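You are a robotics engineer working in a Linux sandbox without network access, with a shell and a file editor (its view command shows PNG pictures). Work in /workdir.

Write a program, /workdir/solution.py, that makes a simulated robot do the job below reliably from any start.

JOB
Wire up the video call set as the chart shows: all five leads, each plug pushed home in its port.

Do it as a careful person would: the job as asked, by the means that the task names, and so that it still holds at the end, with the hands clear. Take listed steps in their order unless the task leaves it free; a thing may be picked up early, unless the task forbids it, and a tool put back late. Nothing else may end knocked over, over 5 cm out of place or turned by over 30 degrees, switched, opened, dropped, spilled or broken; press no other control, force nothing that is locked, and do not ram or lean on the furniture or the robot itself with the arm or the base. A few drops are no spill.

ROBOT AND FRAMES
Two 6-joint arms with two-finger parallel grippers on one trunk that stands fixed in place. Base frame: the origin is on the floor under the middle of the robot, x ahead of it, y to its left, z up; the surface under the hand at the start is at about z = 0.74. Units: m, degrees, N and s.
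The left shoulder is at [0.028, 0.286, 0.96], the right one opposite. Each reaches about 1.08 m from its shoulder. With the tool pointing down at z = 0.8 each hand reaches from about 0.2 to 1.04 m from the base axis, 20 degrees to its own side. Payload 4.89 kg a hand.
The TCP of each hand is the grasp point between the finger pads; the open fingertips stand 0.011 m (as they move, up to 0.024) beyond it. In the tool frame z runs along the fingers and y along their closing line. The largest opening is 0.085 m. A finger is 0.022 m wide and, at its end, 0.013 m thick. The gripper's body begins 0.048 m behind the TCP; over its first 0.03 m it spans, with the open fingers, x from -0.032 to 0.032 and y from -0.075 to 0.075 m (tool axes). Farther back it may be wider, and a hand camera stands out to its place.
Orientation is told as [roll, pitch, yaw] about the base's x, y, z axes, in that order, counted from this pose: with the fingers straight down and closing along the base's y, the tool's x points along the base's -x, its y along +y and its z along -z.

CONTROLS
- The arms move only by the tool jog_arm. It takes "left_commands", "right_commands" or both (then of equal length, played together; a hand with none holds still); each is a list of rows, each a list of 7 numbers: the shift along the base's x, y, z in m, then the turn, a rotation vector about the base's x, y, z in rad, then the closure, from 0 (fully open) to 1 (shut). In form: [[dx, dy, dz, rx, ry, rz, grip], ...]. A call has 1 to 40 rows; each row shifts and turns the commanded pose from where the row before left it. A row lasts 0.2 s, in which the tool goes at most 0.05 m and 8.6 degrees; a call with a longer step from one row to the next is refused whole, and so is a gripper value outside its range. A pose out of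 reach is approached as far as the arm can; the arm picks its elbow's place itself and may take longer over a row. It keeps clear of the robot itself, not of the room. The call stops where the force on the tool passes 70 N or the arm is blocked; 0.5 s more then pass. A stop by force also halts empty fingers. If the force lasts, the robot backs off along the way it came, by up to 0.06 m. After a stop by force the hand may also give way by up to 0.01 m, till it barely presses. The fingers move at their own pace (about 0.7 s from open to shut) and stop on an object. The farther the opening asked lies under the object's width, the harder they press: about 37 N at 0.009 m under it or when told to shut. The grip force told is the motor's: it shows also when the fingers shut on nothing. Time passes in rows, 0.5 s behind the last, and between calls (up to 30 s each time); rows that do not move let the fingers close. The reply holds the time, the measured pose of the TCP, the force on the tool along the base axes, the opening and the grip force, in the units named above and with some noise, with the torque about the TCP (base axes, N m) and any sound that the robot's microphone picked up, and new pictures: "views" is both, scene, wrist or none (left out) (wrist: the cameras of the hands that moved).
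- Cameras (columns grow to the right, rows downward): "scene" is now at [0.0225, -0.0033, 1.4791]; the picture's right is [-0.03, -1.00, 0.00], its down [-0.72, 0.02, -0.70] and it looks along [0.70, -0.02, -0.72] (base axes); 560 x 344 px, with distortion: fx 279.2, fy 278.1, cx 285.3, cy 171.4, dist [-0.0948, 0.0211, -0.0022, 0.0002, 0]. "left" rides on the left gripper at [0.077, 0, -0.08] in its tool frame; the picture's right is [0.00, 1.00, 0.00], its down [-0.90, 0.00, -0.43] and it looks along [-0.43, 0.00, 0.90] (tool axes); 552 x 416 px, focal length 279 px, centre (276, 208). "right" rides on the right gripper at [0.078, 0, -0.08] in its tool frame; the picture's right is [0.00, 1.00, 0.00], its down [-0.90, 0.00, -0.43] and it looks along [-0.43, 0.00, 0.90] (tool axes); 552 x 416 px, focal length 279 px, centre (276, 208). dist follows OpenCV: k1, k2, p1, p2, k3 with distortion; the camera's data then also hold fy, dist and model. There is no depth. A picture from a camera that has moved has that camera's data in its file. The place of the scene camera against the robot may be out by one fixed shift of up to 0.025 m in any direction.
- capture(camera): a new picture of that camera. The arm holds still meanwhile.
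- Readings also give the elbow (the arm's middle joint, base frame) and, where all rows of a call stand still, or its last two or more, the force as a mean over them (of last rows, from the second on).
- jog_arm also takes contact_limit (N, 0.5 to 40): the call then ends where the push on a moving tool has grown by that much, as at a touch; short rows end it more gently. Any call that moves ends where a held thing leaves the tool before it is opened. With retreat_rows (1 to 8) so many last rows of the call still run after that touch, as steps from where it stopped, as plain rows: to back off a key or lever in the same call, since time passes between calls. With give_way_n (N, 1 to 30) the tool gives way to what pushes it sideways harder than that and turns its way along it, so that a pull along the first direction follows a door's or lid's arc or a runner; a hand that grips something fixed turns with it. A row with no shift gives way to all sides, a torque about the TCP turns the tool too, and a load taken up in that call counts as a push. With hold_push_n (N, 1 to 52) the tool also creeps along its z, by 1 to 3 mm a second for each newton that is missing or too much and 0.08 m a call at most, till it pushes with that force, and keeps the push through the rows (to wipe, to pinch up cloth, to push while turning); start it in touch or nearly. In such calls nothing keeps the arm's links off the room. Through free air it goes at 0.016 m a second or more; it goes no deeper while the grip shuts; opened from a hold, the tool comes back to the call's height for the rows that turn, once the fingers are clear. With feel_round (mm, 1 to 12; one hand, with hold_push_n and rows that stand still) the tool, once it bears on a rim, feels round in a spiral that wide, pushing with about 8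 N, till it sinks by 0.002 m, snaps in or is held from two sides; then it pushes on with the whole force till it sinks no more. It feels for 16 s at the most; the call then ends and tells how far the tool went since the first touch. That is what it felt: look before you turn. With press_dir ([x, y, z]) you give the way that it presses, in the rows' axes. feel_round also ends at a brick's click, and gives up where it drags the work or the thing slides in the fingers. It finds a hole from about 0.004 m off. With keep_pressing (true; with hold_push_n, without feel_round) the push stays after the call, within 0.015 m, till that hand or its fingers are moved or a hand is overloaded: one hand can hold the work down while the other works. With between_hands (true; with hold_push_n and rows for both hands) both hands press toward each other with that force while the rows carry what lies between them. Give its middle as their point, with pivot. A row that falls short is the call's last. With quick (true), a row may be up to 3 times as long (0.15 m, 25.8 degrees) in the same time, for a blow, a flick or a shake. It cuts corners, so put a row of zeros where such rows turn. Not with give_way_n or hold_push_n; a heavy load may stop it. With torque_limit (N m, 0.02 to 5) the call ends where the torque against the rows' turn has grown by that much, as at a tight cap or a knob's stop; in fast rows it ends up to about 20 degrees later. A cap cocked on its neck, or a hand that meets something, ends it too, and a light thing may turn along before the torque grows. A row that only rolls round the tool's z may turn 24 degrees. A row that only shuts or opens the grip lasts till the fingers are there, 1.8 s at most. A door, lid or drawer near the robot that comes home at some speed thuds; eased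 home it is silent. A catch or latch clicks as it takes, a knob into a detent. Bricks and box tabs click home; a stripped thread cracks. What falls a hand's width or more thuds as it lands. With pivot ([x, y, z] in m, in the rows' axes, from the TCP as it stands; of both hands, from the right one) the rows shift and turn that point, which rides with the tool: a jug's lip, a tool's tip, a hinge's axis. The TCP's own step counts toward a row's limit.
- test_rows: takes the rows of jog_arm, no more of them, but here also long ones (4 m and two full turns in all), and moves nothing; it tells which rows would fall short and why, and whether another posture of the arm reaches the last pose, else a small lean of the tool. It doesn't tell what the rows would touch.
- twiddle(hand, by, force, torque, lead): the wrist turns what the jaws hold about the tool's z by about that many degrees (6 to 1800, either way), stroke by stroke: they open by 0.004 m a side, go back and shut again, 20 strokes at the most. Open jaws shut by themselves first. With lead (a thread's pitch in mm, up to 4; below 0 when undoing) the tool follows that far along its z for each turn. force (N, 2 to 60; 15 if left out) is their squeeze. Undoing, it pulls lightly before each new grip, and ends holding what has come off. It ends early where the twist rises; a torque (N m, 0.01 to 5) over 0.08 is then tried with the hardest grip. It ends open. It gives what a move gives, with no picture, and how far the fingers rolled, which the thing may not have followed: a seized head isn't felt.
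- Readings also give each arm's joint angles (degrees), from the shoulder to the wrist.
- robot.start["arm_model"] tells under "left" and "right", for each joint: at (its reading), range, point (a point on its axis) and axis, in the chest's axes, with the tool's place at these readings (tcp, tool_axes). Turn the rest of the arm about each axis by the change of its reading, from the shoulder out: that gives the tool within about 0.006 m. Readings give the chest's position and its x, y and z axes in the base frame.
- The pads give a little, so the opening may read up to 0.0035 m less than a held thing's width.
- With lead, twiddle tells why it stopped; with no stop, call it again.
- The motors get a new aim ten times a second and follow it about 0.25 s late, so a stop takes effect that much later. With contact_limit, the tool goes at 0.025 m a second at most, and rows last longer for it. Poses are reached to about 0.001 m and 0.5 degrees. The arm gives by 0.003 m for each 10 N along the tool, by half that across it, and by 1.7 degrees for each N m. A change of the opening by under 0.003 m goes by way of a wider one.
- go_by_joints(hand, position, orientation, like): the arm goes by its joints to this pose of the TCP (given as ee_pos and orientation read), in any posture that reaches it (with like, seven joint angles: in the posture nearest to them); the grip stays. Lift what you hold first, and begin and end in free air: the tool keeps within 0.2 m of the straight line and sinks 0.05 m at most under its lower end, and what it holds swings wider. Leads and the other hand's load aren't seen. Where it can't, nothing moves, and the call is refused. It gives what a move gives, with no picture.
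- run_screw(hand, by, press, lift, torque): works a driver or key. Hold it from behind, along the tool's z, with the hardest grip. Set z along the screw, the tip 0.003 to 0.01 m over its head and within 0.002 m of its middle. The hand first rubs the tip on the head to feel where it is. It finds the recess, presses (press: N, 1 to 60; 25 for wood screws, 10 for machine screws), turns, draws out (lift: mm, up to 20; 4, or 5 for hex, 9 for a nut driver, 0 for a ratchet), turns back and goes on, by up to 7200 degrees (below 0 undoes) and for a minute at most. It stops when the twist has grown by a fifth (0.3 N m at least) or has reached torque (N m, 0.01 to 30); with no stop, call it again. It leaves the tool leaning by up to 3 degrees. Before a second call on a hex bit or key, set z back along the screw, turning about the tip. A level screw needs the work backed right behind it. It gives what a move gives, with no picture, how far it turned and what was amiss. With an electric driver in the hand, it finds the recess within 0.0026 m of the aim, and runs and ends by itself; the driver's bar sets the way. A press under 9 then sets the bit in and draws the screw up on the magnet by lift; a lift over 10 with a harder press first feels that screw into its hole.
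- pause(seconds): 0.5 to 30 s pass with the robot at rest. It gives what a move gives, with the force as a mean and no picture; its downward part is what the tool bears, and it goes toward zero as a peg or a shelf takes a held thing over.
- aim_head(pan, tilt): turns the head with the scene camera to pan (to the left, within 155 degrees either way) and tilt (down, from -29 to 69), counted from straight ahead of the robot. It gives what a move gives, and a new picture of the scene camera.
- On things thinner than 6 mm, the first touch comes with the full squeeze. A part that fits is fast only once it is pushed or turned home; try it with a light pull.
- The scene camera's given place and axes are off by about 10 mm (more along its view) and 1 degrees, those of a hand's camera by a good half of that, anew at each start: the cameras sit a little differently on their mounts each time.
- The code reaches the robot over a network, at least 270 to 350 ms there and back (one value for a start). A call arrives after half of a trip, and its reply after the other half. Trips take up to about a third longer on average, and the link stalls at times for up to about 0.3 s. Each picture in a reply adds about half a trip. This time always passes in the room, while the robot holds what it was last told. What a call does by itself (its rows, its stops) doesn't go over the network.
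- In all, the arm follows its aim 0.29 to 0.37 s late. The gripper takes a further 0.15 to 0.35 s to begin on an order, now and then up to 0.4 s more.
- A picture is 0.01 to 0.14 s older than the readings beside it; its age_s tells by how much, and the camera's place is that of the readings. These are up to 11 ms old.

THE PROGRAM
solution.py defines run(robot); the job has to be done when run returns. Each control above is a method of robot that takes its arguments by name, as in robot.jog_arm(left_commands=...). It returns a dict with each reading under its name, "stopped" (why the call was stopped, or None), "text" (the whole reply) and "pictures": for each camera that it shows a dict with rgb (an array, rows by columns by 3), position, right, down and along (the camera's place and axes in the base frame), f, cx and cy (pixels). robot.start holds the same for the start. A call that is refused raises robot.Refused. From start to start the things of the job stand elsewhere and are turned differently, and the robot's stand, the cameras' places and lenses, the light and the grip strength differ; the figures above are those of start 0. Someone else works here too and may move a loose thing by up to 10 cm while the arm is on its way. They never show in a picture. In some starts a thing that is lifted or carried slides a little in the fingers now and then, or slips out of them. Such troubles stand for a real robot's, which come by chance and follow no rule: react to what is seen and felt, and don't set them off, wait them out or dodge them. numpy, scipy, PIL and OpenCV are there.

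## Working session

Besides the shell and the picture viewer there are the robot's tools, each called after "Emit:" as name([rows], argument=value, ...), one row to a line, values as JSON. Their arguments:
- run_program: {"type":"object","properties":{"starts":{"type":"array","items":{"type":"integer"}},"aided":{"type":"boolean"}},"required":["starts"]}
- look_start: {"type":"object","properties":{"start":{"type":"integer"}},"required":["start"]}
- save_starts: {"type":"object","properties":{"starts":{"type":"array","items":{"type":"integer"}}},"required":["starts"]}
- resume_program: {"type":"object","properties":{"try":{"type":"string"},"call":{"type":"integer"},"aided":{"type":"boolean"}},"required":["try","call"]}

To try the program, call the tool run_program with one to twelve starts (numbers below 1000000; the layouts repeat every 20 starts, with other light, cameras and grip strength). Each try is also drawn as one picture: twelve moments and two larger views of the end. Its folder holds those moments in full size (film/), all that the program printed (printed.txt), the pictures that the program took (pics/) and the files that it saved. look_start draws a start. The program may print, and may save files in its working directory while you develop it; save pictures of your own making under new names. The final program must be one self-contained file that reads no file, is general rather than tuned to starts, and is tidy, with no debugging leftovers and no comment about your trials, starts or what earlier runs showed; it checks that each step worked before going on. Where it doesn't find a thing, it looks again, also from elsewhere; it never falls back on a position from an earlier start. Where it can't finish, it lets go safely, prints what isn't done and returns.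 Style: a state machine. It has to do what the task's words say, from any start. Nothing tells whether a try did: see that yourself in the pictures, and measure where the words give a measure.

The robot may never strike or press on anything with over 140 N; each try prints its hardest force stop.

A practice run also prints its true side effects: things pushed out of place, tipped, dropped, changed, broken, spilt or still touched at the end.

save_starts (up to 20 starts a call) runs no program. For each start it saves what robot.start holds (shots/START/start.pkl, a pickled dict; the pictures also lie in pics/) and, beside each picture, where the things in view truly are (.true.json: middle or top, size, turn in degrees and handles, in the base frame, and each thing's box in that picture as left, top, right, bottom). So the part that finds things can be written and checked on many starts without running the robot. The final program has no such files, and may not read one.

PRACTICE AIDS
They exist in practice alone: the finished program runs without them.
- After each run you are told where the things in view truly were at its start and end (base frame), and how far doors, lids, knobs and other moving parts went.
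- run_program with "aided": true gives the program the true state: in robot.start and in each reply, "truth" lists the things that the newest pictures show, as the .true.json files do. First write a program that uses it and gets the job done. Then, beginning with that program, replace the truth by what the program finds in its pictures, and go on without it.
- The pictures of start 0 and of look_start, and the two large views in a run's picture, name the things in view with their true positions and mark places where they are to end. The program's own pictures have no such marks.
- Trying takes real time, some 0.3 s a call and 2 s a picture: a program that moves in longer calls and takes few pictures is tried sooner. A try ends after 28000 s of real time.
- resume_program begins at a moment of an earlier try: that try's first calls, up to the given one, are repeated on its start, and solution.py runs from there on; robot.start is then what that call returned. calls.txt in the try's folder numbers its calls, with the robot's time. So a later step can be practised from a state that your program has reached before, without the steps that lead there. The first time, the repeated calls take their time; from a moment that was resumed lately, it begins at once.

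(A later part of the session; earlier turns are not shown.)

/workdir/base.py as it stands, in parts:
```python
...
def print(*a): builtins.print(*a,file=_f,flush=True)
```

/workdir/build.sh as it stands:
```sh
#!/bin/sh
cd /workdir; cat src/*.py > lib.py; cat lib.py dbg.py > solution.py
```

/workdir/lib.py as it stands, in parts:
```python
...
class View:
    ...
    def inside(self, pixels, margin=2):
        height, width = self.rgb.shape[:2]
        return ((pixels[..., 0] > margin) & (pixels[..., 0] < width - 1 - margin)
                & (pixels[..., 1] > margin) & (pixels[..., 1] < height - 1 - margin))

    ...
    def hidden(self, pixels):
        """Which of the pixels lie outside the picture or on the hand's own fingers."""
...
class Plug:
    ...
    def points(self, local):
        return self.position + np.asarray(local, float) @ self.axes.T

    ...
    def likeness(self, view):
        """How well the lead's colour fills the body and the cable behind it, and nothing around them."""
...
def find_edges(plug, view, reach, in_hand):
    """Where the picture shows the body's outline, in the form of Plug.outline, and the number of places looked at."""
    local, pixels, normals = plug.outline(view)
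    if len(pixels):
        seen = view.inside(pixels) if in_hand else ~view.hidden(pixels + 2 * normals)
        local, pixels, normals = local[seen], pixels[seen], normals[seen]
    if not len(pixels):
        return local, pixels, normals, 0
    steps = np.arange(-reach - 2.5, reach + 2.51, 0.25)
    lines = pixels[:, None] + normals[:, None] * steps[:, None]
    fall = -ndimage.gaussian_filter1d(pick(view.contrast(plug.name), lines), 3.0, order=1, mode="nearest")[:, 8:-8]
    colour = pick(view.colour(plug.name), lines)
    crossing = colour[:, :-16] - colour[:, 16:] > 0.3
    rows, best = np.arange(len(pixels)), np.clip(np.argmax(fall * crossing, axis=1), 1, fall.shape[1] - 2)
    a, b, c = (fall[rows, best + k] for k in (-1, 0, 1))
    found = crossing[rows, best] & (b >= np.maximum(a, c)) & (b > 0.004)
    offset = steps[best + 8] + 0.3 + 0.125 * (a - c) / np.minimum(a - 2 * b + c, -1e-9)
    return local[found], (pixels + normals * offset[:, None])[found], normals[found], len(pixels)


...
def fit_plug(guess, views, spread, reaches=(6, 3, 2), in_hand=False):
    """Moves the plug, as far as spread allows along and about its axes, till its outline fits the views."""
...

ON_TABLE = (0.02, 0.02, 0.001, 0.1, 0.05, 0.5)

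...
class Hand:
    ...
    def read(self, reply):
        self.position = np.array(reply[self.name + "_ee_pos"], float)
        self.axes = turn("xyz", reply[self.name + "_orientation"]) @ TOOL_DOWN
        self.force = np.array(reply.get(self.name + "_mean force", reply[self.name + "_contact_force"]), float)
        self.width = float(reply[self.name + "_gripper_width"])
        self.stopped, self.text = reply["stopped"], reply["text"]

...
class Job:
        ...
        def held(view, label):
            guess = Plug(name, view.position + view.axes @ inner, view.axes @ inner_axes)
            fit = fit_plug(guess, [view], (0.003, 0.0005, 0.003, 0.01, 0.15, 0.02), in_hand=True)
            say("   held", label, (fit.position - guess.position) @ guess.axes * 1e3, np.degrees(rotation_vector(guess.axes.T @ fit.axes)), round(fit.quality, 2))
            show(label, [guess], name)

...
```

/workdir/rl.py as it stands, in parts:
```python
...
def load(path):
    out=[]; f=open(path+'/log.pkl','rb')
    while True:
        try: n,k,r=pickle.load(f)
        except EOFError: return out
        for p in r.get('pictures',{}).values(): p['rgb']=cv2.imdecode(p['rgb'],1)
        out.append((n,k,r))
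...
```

```bash
cd /workdir && cat src/e_hand.py src/f_job.py dbg.py rl.py shot.py vis.py sum0.py
```

```text
# ---------------------------------------------------------------- the hands

class Hand:
    """One arm: its readings, the pose that it was last told to hold, and its camera."""

    def __init__(self, robot, name, side):
        self.robot, self.name, self.side = robot, name, side
        self.read(robot.start)
        self.aim, self.aim_axes = self.position, self.axes
        self.grip = 0.0
        self.camera = Camera(robot.capture(camera=name)["pictures"][name], self.position, self.axes)

    def read(self, reply):
        self.position = np.array(reply[self.name + "_ee_pos"], float)
        self.axes = turn("xyz", reply[self.name + "_orientation"]) @ TOOL_DOWN
        self.force = np.array(reply.get(self.name + "_mean force", reply[self.name + "_contact_force"]), float)
        self.width = float(reply[self.name + "_gripper_width"])
        self.stopped, self.text = reply["stopped"], reply["text"]

    def jog(self, rows, **options):
        """Plays the rows, and keeps the aim in step with the arm."""
        rows = [[float(value) for value in row] for row in rows]
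        self.read(self.robot.jog_arm(**{self.name + "_commands": rows}, **options))
        for row in rows:
            self.aim, self.aim_axes = self.aim + row[:3], rotation(row[3:6]) @ self.aim_axes
        miss, twist = self.position - self.aim, rotation_vector(self.axes @ self.aim_axes.T)
        share = 0.0
        if self.stopped or "hold_push_n" in options:
            share = 1.0
        elif np.linalg.norm(self.force) < 2.5:
            share = 1.0 if np.linalg.norm(miss) > 3 * MM or np.linalg.norm(twist) > 0.015 else 0.25
        self.aim, self.aim_axes = self.aim + share * miss, rotation(share * twist) @ self.aim_axes

    def move(self, position=None, axes=None, opening=None, step=0.035, rest=1, **options):
        """Goes straight to a pose; returns whether the call ran to its end."""
        if opening is not None:
            self.grip = 1.0 - opening / FULL_OPENING
        shift = np.zeros(3) if position is None else position - self.aim
        twist = np.zeros(3) if axes is None else rotation_vector(axes @ self.aim_axes.T)
        count = int(np.ceil(max(np.linalg.norm(shift) / step, np.linalg.norm(twist) / 0.12, 1)))
        rows = [[*shift / count, *twist / count, self.grip]] * count + [[0.0] * 6 + [self.grip]] * rest
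        for first in range(0, len(rows), 40):
            self.jog(rows[first:first + 40], **options)
            if self.stopped:
                return False
        return True

    def look(self):
        rgb = self.robot.capture(camera=self.name)["pictures"][self.name]["rgb"]
        opening = FULL_OPENING if self.grip == 0.0 else self.width
        return View(self.camera, rgb, (self.aim + self.position) / 2, self.axes, opening)


# ---------------------------------------------------------------- the job

TILT = 15.0


class Job:
    def __init__(self, robot):
        self.hands = [Hand(robot, "left", 1), Hand(robot, "right", -1)]
        self.done = {}

    def survey(self):
        views = []
        for hand in self.hands:
            hand.move(np.array([0.55, 0.2 * hand.side, 1.0]), tool_axes(0, 22), FULL_OPENING)
            views.append(hand.look())
            say("pads", place_camera(views[-1]))
        self.row, count = find_row(views)
        adjust(self.row, views, 0.015)
        row = self.row
        for hand in self.hands:
            for yaw, tilt, place in ((0, 0, (-0.11, 0.17, 0.17)), (25, 30, (-0.10, 0.14, 0.09)), (0, 15, (-0.07, 0.17, 0.06))):
                hand.move(row.to_base(np.multiply(place, (1, hand.side, 1))), tool_axes(row.yaw + yaw * hand.side, tilt))
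                views.append(hand.look())
            self.park(hand)
        for reach in (0.004, 0.002):
            a, b = adjust(row, views, reach)
        say("row", count, row.values[:4] * [1e3, 1e3, 1e3, 1], len(a), a.std(0), len(b), b.std(0))

    def park(self, hand):
        hand.move(hand.aim + UP * max(0, self.row.table + 0.16 - hand.aim[2]))
        hand.move(self.row.to_base([-0.2, 0.36 * hand.side, 0.27]), tool_axes(self.row.yaw, 0), FULL_OPENING)

    def seat(self, index):
        name = PORTS[index][0]
        return Plug(name, self.row.port(index) - self.row.axes @ AHEAD * KINDS[name].body[0] / 2, self.row.axes)

    def wire(self, hand, name):
        row = self.row
        ports = [i for i, (colour, _) in enumerate(PORTS) if colour == name and i not in self.done]
        middle = np.mean([place for colour, place in PORTS if colour == name])
        seated = [self.seat(i) for i in self.done]
        for back, aside in ((-0.12, 0), (-0.2, 0), (-0.12, -0.1), (-0.12, 0.1)):
            hand.move(row.to_base([back, middle * 0.9 + aside, 0.20]), tool_axes(row.yaw, 0), FULL_OPENING)
            view = hand.look()
            plugs = find_plugs(view, name, row, seated)[:len(ports)]
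            if len(plugs) == len(ports):
                break
        show("found", plugs, name)
        if not plugs:
            return
        plugs.sort(key=lambda plug: -row.from_base(plug.position)[1])
        k = int(np.argmax([row.from_base(plug.position)[0] for plug in plugs]))
        plug, index = plugs[k], ports[k]
        width = plug.size[1]
        axes = tool_axes(plug.yaw, TILT)

        def tcp(plug, axes):
            tip = plug.points([-0.002, 0, 0])
            tip[2] = row.table + 0.0010 + PAD_HALF_WIDTH * np.sin(np.radians(TILT))
            return tip - axes[:, 2] * fingertip(width)

        hand.move(tcp(plug, axes) + UP * 0.09, axes, 0.05)
        hand.move(tcp(plug, axes) + UP * 0.04, axes)
        close = hand.look()
        n = register(row, close)
        plug = fit_plug(plug, [close], ON_TABLE)
        show("close %d" % n, [plug, fit_plug(plug, [view, close], (0.02, 0.02, 0.01, 0.5, 0.3, 0.5))], name)
        axes = tool_axes(plug.yaw, TILT)
        hand.move(tcp(plug, axes) + UP * 0.018, axes, width + 0.010, rest=2)
        hand.move(tcp(plug, axes), step=0.005, contact_limit=5)
        state(hand, "down")
        hand.move(opening=0.0, rest=3)
        state(hand, "shut")
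        flat = turn("z", plug.yaw)
        place = plug.position.copy()
        place[2] = row.table + plug.size[2] / 2
        inner = (place - hand.aim) @ hand.aim_axes * [1, 0, 1]
        inner_axes = hand.aim_axes.T @ flat

        def held(view, label):
            guess = Plug(name, view.position + view.axes @ inner, view.axes @ inner_axes)
            fit = fit_plug(guess, [view], (0.003, 0.0005, 0.003, 0.01, 0.15, 0.02), in_hand=True)
            say("   held", label, (fit.position - guess.position) @ guess.axes * 1e3, np.degrees(rotation_vector(guess.axes.T @ fit.axes)), round(fit.quality, 2))
            show(label, [guess], name)

        held(hand.look(), "shut")
        hand.move(hand.aim + UP * 0.05, step=0.015)
        state(hand, "lift")
        held(hand.look(), "lift")
        if abs(hand.width - width) > 0.003:
            hand.move(opening=0.05, rest=3)
            return
        seat = self.seat(index)
        axes = seat.axes @ inner_axes.T
        home = seat.position - axes @ inner
        ahead = row.axes @ AHEAD
        hand.move(home - ahead * (plug.kind.tip + 0.02) + UP * 0.025, axes, step=0.02)
        state(hand, "carry")
        hand.move(home - ahead * (plug.kind.tip + 0.02), axes, step=0.01)
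        if hand.width < width - 0.003:
            hand.move(opening=0.05, rest=3)
            return
        near = hand.look()
        n = register(row, near)
        say("   reg", n, (near.position - hand.aim) * 1e3, (hand.position - hand.aim) * 1e3)
        held(near, "near")
        hand.move(home - ahead * (plug.kind.tip + 0.004), axes, step=0.01)
        near = hand.look()
        n = register(row, near)
        say("   reg", n, (near.position - hand.aim) * 1e3, (hand.position - hand.aim) * 1e3)
        hand.move(home + ahead * 0.008, step=0.002, rest=0, contact_limit=18)
        state(hand, "push %.1f" % ((hand.position - home) @ ahead * 1e3))
        if "snap" not in hand.text and (hand.position - home) @ ahead < -0.003:
            hand.move(hand.aim - ahead * 0.002)
            hand.move(rest=2, feel_round=5, hold_push_n=18, press_dir=ahead.tolist())
            state(hand, "feel %s" % ((hand.position - home) * 1e3))
        held(hand.look(), "home")
        self.done[index] = True
        hand.move(opening=width + 0.014, rest=3)
        hand.move(hand.aim - hand.aim_axes[:, 2] * 0.05, step=0.015)
        hand.move(hand.aim + UP * 0.08 - ahead * 0.05)


def run(robot):
    job = Job(robot)
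    job.survey()
    left, right = job.hands
    for hand, names in ((left, ("blue", "red", "green")), (right, ("yellow", "white"))):
        for name in names:
            for _ in range(3):
                if any(colour == name and i not in job.done for i, (colour, _) in enumerate(PORTS)):
                    say("==", name)
                    job.wire(hand, name)
        job.park(hand)


# ---- debug wrapper
import pickle as _pickle, time as _time, traceback as _tb
np.set_printoptions(precision=2, suppress=True, linewidth=200)
_dbg = open("dbg.txt", "w")
def say(*a):
    print(*a, file=_dbg, flush=True)
class _Spy:
    def __init__(s, robot):
        s._r = robot; s.start = robot.start; s.Refused = robot.Refused; s.f = open("log.pkl", "wb"); s.n = 0
        s._save("start", {}, robot.start); s.last = robot.start; s.truth = robot.start.get("truth")
    def _save(s, name, kw, rep):
        rep = dict(rep)
        if "pictures" in rep:
            rep["pictures"] = {k: dict(p, rgb=cv2.imencode(".png", p["rgb"])[1]) for k, p in rep["pictures"].items()}
        _pickle.dump((name, kw, rep), s.f); s.f.flush()
    def __getattr__(s, name):
        def call(**kw):
            rep = getattr(s._r, name)(**kw); s.n += 1; s._save(name, kw, rep); s.last = rep
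            if rep.get("truth"): s.truth = rep["truth"]
            return rep
        return call
_run = run
def run(robot):
    global SPY
    SPY = _Spy(robot)
    try:
        _run(SPY)
    except Exception:
        say(_tb.format_exc()); print(_tb.format_exc()[-600:])
def _true(name):
    return [t for t in (SPY.truth or []) if t["name"] == name + " plug"]
def show(label, plugs, name):
    T = _true(name); out = []
    for p in plugs:
        txt = "%s y%.0f p%.0f r%.0f q%.2f" % (np.round(p.position * 1e3, 1), p.yaw, p.pitch, p.roll, p.quality)
        if T:
            c = p.points([(p.kind.tip - SLEEVE_LENGTH) / 2, 0, 0]); t = min(T, key=lambda t: np.linalg.norm(c - t["centre"]))
            txt += " (true %s y%.0f t%s h%.0f)" % (np.round((t["centre"] - c) @ turn("z", p.yaw) * 1e3, 1), (t["yaw"] + 90 - p.yaw + 180) % 360 - 180, t["tilt"], (t["foot_top_z"][1] - t["foot_top_z"][0]) * 1e3)
        out.append(txt)
    say("  #%d" % SPY.n, label, *out, "" if plugs else T)
def state(hand, label):
    extra = [l for l in hand.text.split("\n") if not l.startswith(("left", "right", "chest", "t:", "head"))]
    say("  #%d" % SPY.n, label, "F", np.round(hand.force, 1), "w%.1f" % (hand.width * 1e3), "g%.0f" % SPY.last.get(hand.name + "_finger_force", 0), *[e[:110] for e in extra])
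import pickle,cv2
def load(path):
    out=[]; f=open(path+'/log.pkl','rb')
    while True:
        try: n,k,r=pickle.load(f)
        except EOFError: return out
        for p in r.get('pictures',{}).values(): p['rgb']=cv2.imdecode(p['rgb'],1)
        out.append((n,k,r))
class Replay:
    class Refused(Exception): pass
    def __init__(s,log): s.log=log; s.start=log[0][2]; s.i=0
    def __getattr__(s,name):
        def call(**kw):
            s.i+=1; n,k,r=s.log[s.i]; assert n==name,(s.i,n,name); return r
        return call
# shot.py run cols scale crop(x0,y0,x1,y1|-) calls...   pictures of those calls, upright
import sys,cv2,numpy as np,rl
a=sys.argv; logs={}; cols=int(a[2]); s=float(a[3]); ims=[]
for k in a[5:]:
    run=a[1]
    if ":" in k: run=a[1]+"_start"+k.split(":")[0]; k=k.split(":")[1]
    if run not in logs: logs[run]=rl.load("runs/"+run)
    log=logs[run]; k=int(k)
    while not log[k][2].get('pictures'): k+=1
    for c,p in log[k][2]['pictures'].items():
        im=p['rgb'][...,::-1]
        if c!='scene': im=im[::-1,::-1]
        if a[4]!='-': x0,y0,x1,y1=map(int,a[4].split(',')); im=im[y0:y1,x0:x1]
        im=cv2.resize((255*(im/255.)**0.75).astype(np.uint8),None,fx=s,fy=s,interpolation=cv2.INTER_CUBIC)
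        cv2.putText(im,f"{run[4:]} {k} {c[0]}",(5,18),0,0.6,(0,255,255),1); ims.append(im)
while len(ims)%cols: ims.append(ims[0]*0)
cv2.imwrite('v/a.png',np.vstack([np.hstack(ims[i:i+cols]) for i in range(0,len(ims),cols)]))
from lib import *
def tile(v,plugs,centre,r=45,z=4,img=None,in_hand=False,label=''):
    c=np.round(centre).astype(int)
    im=(255*np.clip(v.rgb/230,0,1)**0.75).astype(np.uint8)[...,::-1] if img is None else np.repeat(np.clip(img*255,0,255).astype(np.uint8)[...,None],3,2)
    im=cv2.copyMakeBorder(np.ascontiguousarray(im),200,200,200,200,0)[c[1]-r+200:c[1]+r+200,c[0]-r+200:c[0]+r+200]
    im=cv2.resize(im,None,fx=z,fy=z,interpolation=cv2.INTER_CUBIC)
    f=lambda p:tuple(np.round((p-c+r+0.5)*z-0.5).astype(int).tolist())
    for p,col in zip(plugs,[(255,255,0),(255,0,255),(0,255,255)]*5):
        for q in p.outline(v)[1]: cv2.circle(im,f(q),1,col,-1)
    if plugs:
        for q in find_edges(plugs[-1],v,2,in_hand)[1]: cv2.circle(im,f(q),1,(0,0,0),-1)
    im=np.ascontiguousarray(im[::-1,::-1]); cv2.putText(im,label,(3,14),0,0.45,(255,255,255),1)
    return im
def sheet(ims,cols,out='v/a.png'):
    ims=list(ims)
    while len(ims)%cols: ims.append(ims[0]*0)
    cv2.imwrite(out,np.vstack([np.hstack(ims[i:i+cols]) for i in range(0,len(ims),cols)]))
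import re,sys,glob
for d in sorted(glob.glob(f'runs/{sys.argv[1]}_*')):
    t=open(d+'/dbg.txt').read(); print(d,t.split('\n')[2][:70])
    for b in t.split('== ')[1:]:
        g=lambda pat:(re.search(pat,b) or [0,'-'])[1]
        sq=lambda s:re.sub(r' +',' ',s)
        print(' ',b.split('\n')[0][:3],g(r'(#\d+) close'),sq(g(r'close \d+ \[.*?\] (y\S+)')),sq(g(r'close.*?\(true \[.*?\] (.*?)\)')),'|',g(r'shut F.*?(w\S+ g\d+)'),g(r'carry F.*?(w\S+)'),'|',sq(g(r'\d near.*?true (.*?)\)')),'|',g(r'push (\S+)'),'feel' if 'feel' in b else '','SNAP' if 'snap' in b else 'xxxx','left' if 'left the' in b else '')
```

```bash
cd /workdir && python3 shot.py 013 3 0.9 - 4:12 4:24 4:47 2:113 2:116 2:120 && python3 -c "
import rl
log=rl.load('runs/013_start4')
s=log[0][2]
print(s.keys())
print(s['arm_model'].keys())
print(s['arm_model']['left'])
for i,(n,k,r) in enumerate(log[:60]):
    print(i,n,{a:(b if not isinstance(b,list) else len(b)) for a,b in k.items()}, r.get('t'))
print(log[38][2]['text'])
"; cat runs/013_start4/printed.txt; ls runs/013_start4
```

```text
dict_keys(['stopped', 'text', 't', 'left_ee_pos', 'left_orientation', 'left_contact_force', 'left_ft_torque', 'left_gripper_width', 'left_finger_force', 'left_joint angles', 'left_elbow', 'right_ee_pos', 'right_orientation', 'right_contact_force', 'right_ft_torque', 'right_gripper_width', 'right_finger_force', 'right_joint angles', 'right_elbow', 'chest position', 'chest axes', 'head pan, tilt', 'truth', 'pictures', 'arm_model'])
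dict_keys(['left', 'right'])
{'at': [12.81, 3.58, 0.0, 94.13, 97.71, 89.99, 12.8], 'range': [[-170.0, 170.0], [-95.0, 112.0], [0.0, 0.0], [2.0, 164.0], [-66.0, 273.0], [-170.0, 170.0], [-175.0, 175.0]], 'point': [[0.06, 0.42, 0.0], [0.0294, 0.2854, 0.0], [0.0294, 0.2854, 0.0], [0.0843, 0.4073, 0.4242], [0.4631, 0.3212, 0.3716], [0.435, 0.1974, 0.3716], [0.5325, 0.1752, 0.2716]], 'axis': [[0.0, 0.0, -1.0], [0.2216, 0.9751, 0.0], [0.0, 0.0, 0.0], [0.2216, 0.9751, 0.0], [-0.2216, -0.9751, 0.0], [0.9751, -0.2216, 0.0], [0.0, 0.0001, 1.0]], 'slides': [False, False, False, False, False, False, False], 'tcp': [0.5325, 0.1752, 0.1295], 'tool_axes': [[-1.0, 0.0, 0.0], [0.0, 1.0, -0.0001], [0.0, -0.0001, -1.0]]}
0 start {} 0.0
1 capture {'camera': 'left'} None
2 capture {'camera': 'right'} None
3 jog_arm {'left_commands': 5} 3.7
4 capture {'camera': 'left'} None
5 jog_arm {'right_commands': 5} 8.4
6 capture {'camera': 'right'} None
7 jog_arm {'left_commands': 6} 15.3
8 capture {'camera': 'left'} None
9 jog_arm {'left_commands': 7} 18.3
10 capture {'camera': 'left'} None
11 jog_arm {'left_commands': 6} 21.1
12 capture {'camera': 'left'} None
13 jog_arm {'left_commands': 4} 23.4
14 jog_arm {'left_commands': 9} 26.3
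15 jog_arm {'right_commands': 5} 28.3
16 capture {'camera': 'right'} None
17 jog_arm {'right_commands': 7} 31.4
18 capture {'camera': 'right'} None
19 jog_arm {'right_commands': 6} 34.3
20 capture {'camera': 'right'} None
21 jog_arm {'right_commands': 4} 36.8
22 jog_arm {'right_commands': 9} 39.6
23 jog_arm {'left_commands': 12} 51.6
24 capture {'camera': 'left'} None
25 jog_arm {'left_commands': 5} 55.0
26 jog_arm {'left_commands': 3} 56.5
27 capture {'camera': 'left'} None
28 jog_arm {'left_commands': 3} 59.5
29 jog_arm {'left_commands': 5, 'contact_limit': 5} 61.5
30 jog_arm {'left_commands': 4} 63.7
31 capture {'camera': 'left'} None
32 jog_arm {'left_commands': 5} 66.3
33 capture {'camera': 'left'} None
34 jog_arm {'left_commands': 7} 69.4
35 jog_arm {'left_commands': 4} 71.2
36 capture {'camera': 'left'} None
37 jog_arm {'left_commands': 3} 73.8
38 capture {'camera': 'left'} None
39 jog_arm {'left_commands': 11, 'contact_limit': 18} 78.0
40 capture {'camera': 'left'} None
41 jog_arm {'left_commands': 4} 80.9
42 jog_arm {'left_commands': 5} 82.9
43 jog_arm {'left_commands': 4} 84.7
44 jog_arm {'left_commands': 4} 87.2
45 capture {'camera': 'left'} None
46 jog_arm {'left_commands': 4} 89.8
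47 jog_arm {'left_commands': 3} 91.4
48 capture {'camera': 'left'} None
49 jog_arm {'left_commands': 3} 94.3
50 jog_arm {'left_commands': 5, 'contact_limit': 5} 96.3
51 jog_arm {'left_commands': 4} 98.5
52 capture {'camera': 'left'} None
53 jog_arm {'left_commands': 5} 101.1
54 capture {'camera': 'left'} None
55 jog_arm {'left_commands': 8} 104.4
56 jog_arm {'left_commands': 4} 106.2
57 capture {'camera': 'left'} None
58 jog_arm {'left_commands': 3} 108.8
59 capture {'camera': 'left'} None
taken
calls.txt
dbg.txt
film
film.png
log.pkl
pics
printed.txt
solution.py
```

View /workdir/start0/pics/000_scene.png

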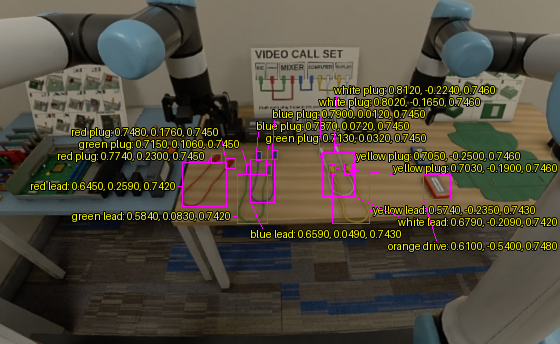

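View /workdir/v/a.png

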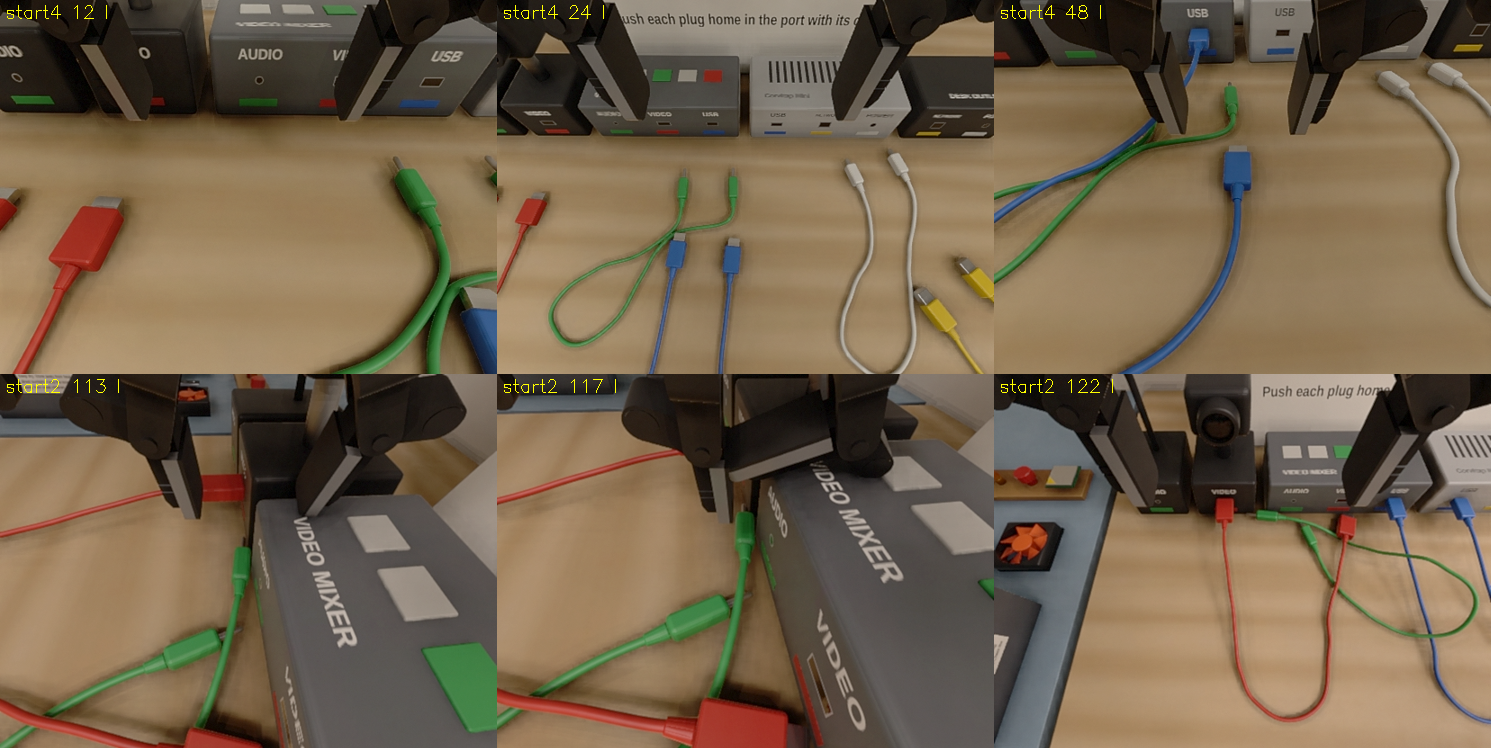

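```bash
cd /workdir && cat t_held0.py t_held.py && python3 - <<'E'
import re
s=open('src/d_plug.py').read()
s=s.replace("seen = view.inside(pixels) if in_hand else ~view.hidden(pixels + 2 * normals)","seen = abs(normals[:, 1]) > 0.8 if in_hand else ~view.hidden(pixels + 2 * normals)")
s=s.replace("ON_TABLE = (0.02, 0.02, 0.001, 0.1, 0.05, 0.5)","ON_TABLE = (0.02, 0.02, 0.0003, 0.03, 0.03, 0.5)")
open('src/d_plug.py','w').write(s)
E
./build.sh; cat > t_held.py <<'E'
import pickle,numpy as np
from lib import *
np.set_printoptions(precision=1,suppress=True,linewidth=200)
H=pickle.load(open('v/held.pkl','rb'))
print(H[0][:3],H[0][5:])
rows=[]
for s,c,l,v,g,off,tilt,h in H:
    if l not in('near','lift'): continue
    f=fit_plug(g,[v],(0.001,0.0002,0.0025,0.005,0.14,0.005),reaches=(10,4,2),in_hand=True)
    d=(f.points([(g.kind.tip-0.01)/2,0,0])-g.points([(g.kind.tip-0.01)/2,0,0]))@g.axes*1e3
    rows.append((g.name,l,s,c,d,f.pitch-g.pitch,f.quality,g.likeness(v),off,tilt,h))
for r in sorted(rows,key=lambda r:r[0]):
    if r[1]=='near': print(r[0][:3],r[2],r[3],r[4][[0,2]],'p%.0f q%.2f l%.2f'%r[5:8],'true',r[8],r[9],'%.0f'%r[10])
E
python3 t_held.py
```

```text
import lib,rl,pickle,re,glob
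from lib import *
lib.say=lambda *a:None
out=[]
for d in ['runs/012_start0']+sorted(glob.glob('runs/013_*')):
    log=rl.load(d); rob=rl.Replay(log); job=Job(rob); job.survey()
    if d.endswith('0'): print(log[0][2].keys(), [(j['range']) for j in log[0][2]['arm_model']['left'].get('joints',[])] if isinstance(log[0][2].get('arm_model',{}).get('left'),dict) else log[0][2].get('arm_model'))
    for b in open(d+'/dbg.txt').read().split('== ')[1:]:
        name=b.split('\n')[0]; o={}
        for l in ('shut','lift','near'):
            m=re.search(r'#(\d+) '+l+r' \[(.*?)\] y(\S+).*?true \[(.*?)\] y(\S+) t(\S+) h(\d+)',b)
            if not m: continue
            k=int(m[1]); c=list(log[k][2]['pictures'])[0]; h=job.hands[c=='right']; h.read(log[k-1][2])
            v=View(h.camera,log[k][2]['pictures'][c]['rgb'],h.position,h.axes,h.width); v.rgb=v.rgb.astype(np.float16)
            R=turn('z',float(m[3])); e=np.array(m[4].split(),float)*1e-3
            if abs(h.width-KINDS[name].body[1])<0.002: out.append((d[-1],k,l,v,Plug(name,np.array(m[2].split(),float)*1e-3,R),e,float(m[6]),float(m[7])))
pickle.dump(out,open('v/held.pkl','wb')); print(len(out))
from vis import *
import pickle
D=pickle.load(open('v/held.pkl','rb')); ims=[]
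for s,k,l,v,g,e,t,h in D:
    v.rgb=v.rgb.astype(np.float32)
    if l=='lift' and g.name in('white','yellow') and s in '0124' :
        c=v.project(g.position); ims.append(tile(v,[],c,r=45,z=2,label=f'{s} {k}'))
        ims.append(tile(v,[],c,r=45,z=2,img=(v.rgb/WOOD)@np.float32((-1,0,1) if g.name=='white' else (.5,.5,-1))+0.2))
sheet(ims,8)
('0', 31, 'shut') (array([0., 0., 0.]), 90.0, 11.0)Traceback (most recent call last):
  File "/workdir/t_held.py", line 9, in <module>
    f=fit_plug(g,[v],(0.001,0.0002,0.0025,0.005,0.14,0.005),reaches=(10,4,2),in_hand=True)
  File "/workdir/lib.py", line 476, in fit_plug
    edges = [(view, *find_edges(guess.moved(change), view, reach, in_hand)) for view in views]
                     ~~~~~~~~~~^^^^^^^^^^^^^^^^^^^^^^^^^^^^^^^^^^^^^^^^^^^
  File "/workdir/lib.py", line 458, in find_edges
    colour = pick(view.colour(plug.name), lines)
                  ~~~~~~~~~~~^^^^^^^^^^^
  File "/workdir/lib.py", line 123, in colour
    r, g, b = cv2.split(cv2.GaussianBlur(self.rgb, (0, 0), 0.6))
                        ~~~~~~~~~~~~~~~~^^^^^^^^^^^^^^^^^^^^^^^
cv2.error: OpenCV(4.12.0) /io/opencv/modules/imgproc/src/smooth.dispatch.cpp:202: error: (-2:Unspecified error) in function 'cv::Mat cv::getGaussianKernel(int, double, int)'
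> :
>     'ktype == CV_32F || ktype == CV_64F'
> where
>     'ktype' is 7 (CV_16F)
```

```bash
cd /workdir && cat > t_held.py <<'E'
import pickle,numpy as np
from lib import *
np.set_printoptions(precision=1,suppress=True,linewidth=200)
H=pickle.load(open('v/held.pkl','rb'))
rows=[]
for s,c,l,v,g,off,tilt,h in H:
    if l not in('near',): continue
    v.rgb=v.rgb.astype(np.float32)
    f=fit_plug(g,[v],(0.001,0.0002,0.0025,0.005,0.14,0.005),reaches=(10,4,2),in_hand=True)
    d=(f.points([(g.kind.tip-0.01)/2,0,0])-g.points([(g.kind.tip-0.01)/2,0,0]))@g.axes*1e3
    rows.append((g.name,l,s,c,d,f.pitch-g.pitch,f.quality,g.likeness(v),off*1e3,tilt,h))
for r in sorted(rows,key=lambda r:r[0]):
    print(r[0][:3],r[2],r[3],r[4][[0,2]],'p%.0f q%.2f l%.2f'%r[5:8],'T',r[8][[0,2]],'%.0f %.0f'%r[9:11])
E
python3 t_held.py | sed 's/  */ /g'
```

```text
blu 1 36 [0.1 1.9] p-3 q0.95 l1.37 T [ 1. -0.9] 89 10
blu 1 57 [-0.1 -1.8] p-2 q1.00 l1.49 T [ 2.1 -1.9] 90 9
blu 2 36 [0.1 1.5] p-1 q0.95 l1.13 T [0. 0.7] 90 10
blu 2 57 [0.1 1.9] p-2 q1.00 l1.50 T [0.7 0.5] 90 10
blu 3 36 [0.1 1.1] p-4 q0.90 l1.50 T [ 2.4 -1.3] 90 10
blu 3 57 [0.1 1.3] p-3 q0.48 l1.18 T [ 2.9 -1.7] 90 10
blu 4 36 [0.1 1.5] p-0 q0.95 l1.50 T [2.2 0.3] 90 9
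blu 4 57 [-0. -0.1] p1 q0.95 l1.50 T [-0.4 -0.2] 90 10
blu 5 36 [-0. -0.5] p-0 q0.91 l1.49 T [-1.4 0.6] 90 10
blu 5 57 [0.1 0.5] p-1 q0.96 l1.50 T [-0.4 -0.1] 90 9
blu 6 36 [-0.1 -0.9] p-0 q1.00 l1.50 T [-0.6 0. ] 90 9
blu 6 57 [0.1 1.4] p1 q0.86 l1.50 T [-0.4 -0.1] 90 9
gre 0 36 [0. 0.] p0 q0.00 l1.15 T [1. 0.1] 90 11
gre 0 57 [0. 0.] p0 q0.00 l1.32 T [-0.9 1.6] 92 13
gre 3 120 [0. 0.] p0 q0.00 l1.32 T [-0.8 -0.1] 90 11
gre 3 141 [0. 0.] p0 q0.00 l1.30 T [ 1.6 -0.1] 90 11
gre 4 120 [0. 0.] p0 q0.00 l1.45 T [1. 1.7] 90 11
gre 4 153 [0. 0.] p0 q0.00 l1.45 T [ 2.4 -1.8] 90 12
gre 5 120 [0. 0.] p0 q0.00 l1.14 T [-0.9 0.6] 91 11
gre 5 141 [0. 0.] p0 q0.00 l1.33 T [ 1.2 -0.7] 90 11
gre 6 126 [0. 0.] p0 q0.00 l0.75 T [2.8 1.3] 93 14
gre 6 147 [0. 0.] p0 q0.00 l1.06 T [-0.8 0.3] 92 13
red 0 78 [0.1 2.9] p-2 q1.00 l1.44 T [3.8 0.1] 90 11
red 0 99 [0.1 3. ] p-2 q1.00 l1.45 T [2.6 1.6] 90 11
red 1 78 [-0.1 -2.1] p1 q0.96 l1.45 T [-1. -0.5] 90 11
red 1 99 [-0.1 -2.6] p0 q0.19 l1.42 T [ 1.5 -4.7] 90 16
red 2 78 [0.2 1.9] p-15 q0.32 l1.36 T [ 4.8 -4.2] 87 18
red 2 101 [-0.1 -1.3] p3 q0.89 l1.48 T [-1.6 0.1] 90 11
red 3 78 [-0. 0.] p1 q0.89 l1.49 T [-1. -1.7] 90 11
red 3 99 [-0.1 -0.7] p1 q1.00 l1.50 T [-0.7 0.5] 90 11
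red 4 78 [0.1 1.8] p-0 q0.96 l1.48 T [1.1 0.6] 90 12
red 4 99 [0. 0.5] p0 q1.00 l1.49 T [1. 0.6] 90 11
red 5 78 [0.1 0.9] p2 q1.00 l1.47 T [-0.6 1.2] 90 11
red 5 99 [-0.1 -1.6] p1 q1.00 l1.45 T [-0.8 0.1] 90 11
red 6 78 [0. 0.3] p-1 q1.00 l1.45 T [ 0.7 -0.1] 90 12
red 6 99 [0.1 0.7] p0 q0.79 l1.39 T [1.5 0.2] 90 11
whi 0 158 [0. 0.] p0 q0.00 l0.71 T [-0.1 0.3] 90 12
whi 0 179 [0. 0.] p0 q0.00 l0.78 T [0.8 0.5] 92 13
whi 1 206 [0. 0.] p0 q0.00 l0.78 T [ 1.6 -0.2] 90 12
whi 1 227 [0. 0.] p0 q0.00 l0.43 T [ 1.4 -1. ] 90 12
whi 2 202 [0. 0.] p0 q0.00 l0.56 T [0.3 1. ] 90 12
whi 2 223 [0. 0.] p0 q0.00 l0.67 T [1.1 0.8] 90 12
whi 3 206 [0. 0.] p0 q0.00 l0.32 T [1.7 0.1] 90 12
whi 3 227 [0. 0.] p0 q0.00 l0.73 T [ 0.5 -1.6] 90 13
whi 4 232 [0. 0.] p0 q0.00 l0.75 T [1.9 0.5] 90 12
whi 4 253 [0. 0.] p0 q0.00 l0.86 T [ 1. -0.5] 90 12
whi 5 220 [0. 0.] p0 q0.00 l0.69 T [-0.4 -5.3] 76 24
whi 5 243 [0. 0.] p0 q0.00 l0.67 T [0.8 0.9] 90 12
whi 6 212 [0. 0.] p0 q0.00 l0.71 T [-0.6 0.1] 91 13
whi 6 233 [0. 0.] p0 q0.00 l0.59 T [-2. 0.9] 88 13
yel 0 200 [0.2 2.9] p-6 q0.69 l0.94 T [ 3. -0.9] 90 13
yel 0 223 [-0.2 -1.8] p2 q0.94 l1.11 T [-1.1 1.5] 92 15
yel 1 160 [-0.1 -1.3] p-1 q0.88 l1.19 T [-0.9 -1.7] 90 13
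yel 1 181 [-0.1 -2.5] p-1 q0.94 l1.24 T [-1.3 -0.7] 88 15
yel 2 160 [0. 0.1] p0 q0.88 l1.13 T [-1.8 0.5] 90 13
yel 2 181 [0.1 1.9] p-1 q0.81 l0.96 T [-1.1 1. ] 90 14
yel 3 164 [-0.1 -1.7] p-1 q0.69 l1.05 T [-0.4 -0.6] 91 14
yel 3 185 [-0.5 -3.7] p15 q0.81 l0.67 T [ -5.3 -15.3] 42 45
yel 4 178 [-0.1 -1.4] p-0 q0.75 l1.21 T [-0.9 0.3] 89 14
yel 4 199 [0.1 2.6] p1 q0.69 l1.14 T [ 3.9 -0.3] 91 14
yel 5 164 [-0.1 -2.3] p0 q0.94 l1.36 T [-2.6 -0.8] 90 14
yel 5 199 [0.1 1. ] p-2 q0.75 l1.07 T [2.5 0.5] 90 13
yel 6 170 [-0.2 -2.1] p4 q0.81 l0.95 T [-3.4 0.5] 92 15
yel 6 191 [-0.2 -1.7] p4 q0.75 l1.03 T [-5.2 0.4] 90 14
```

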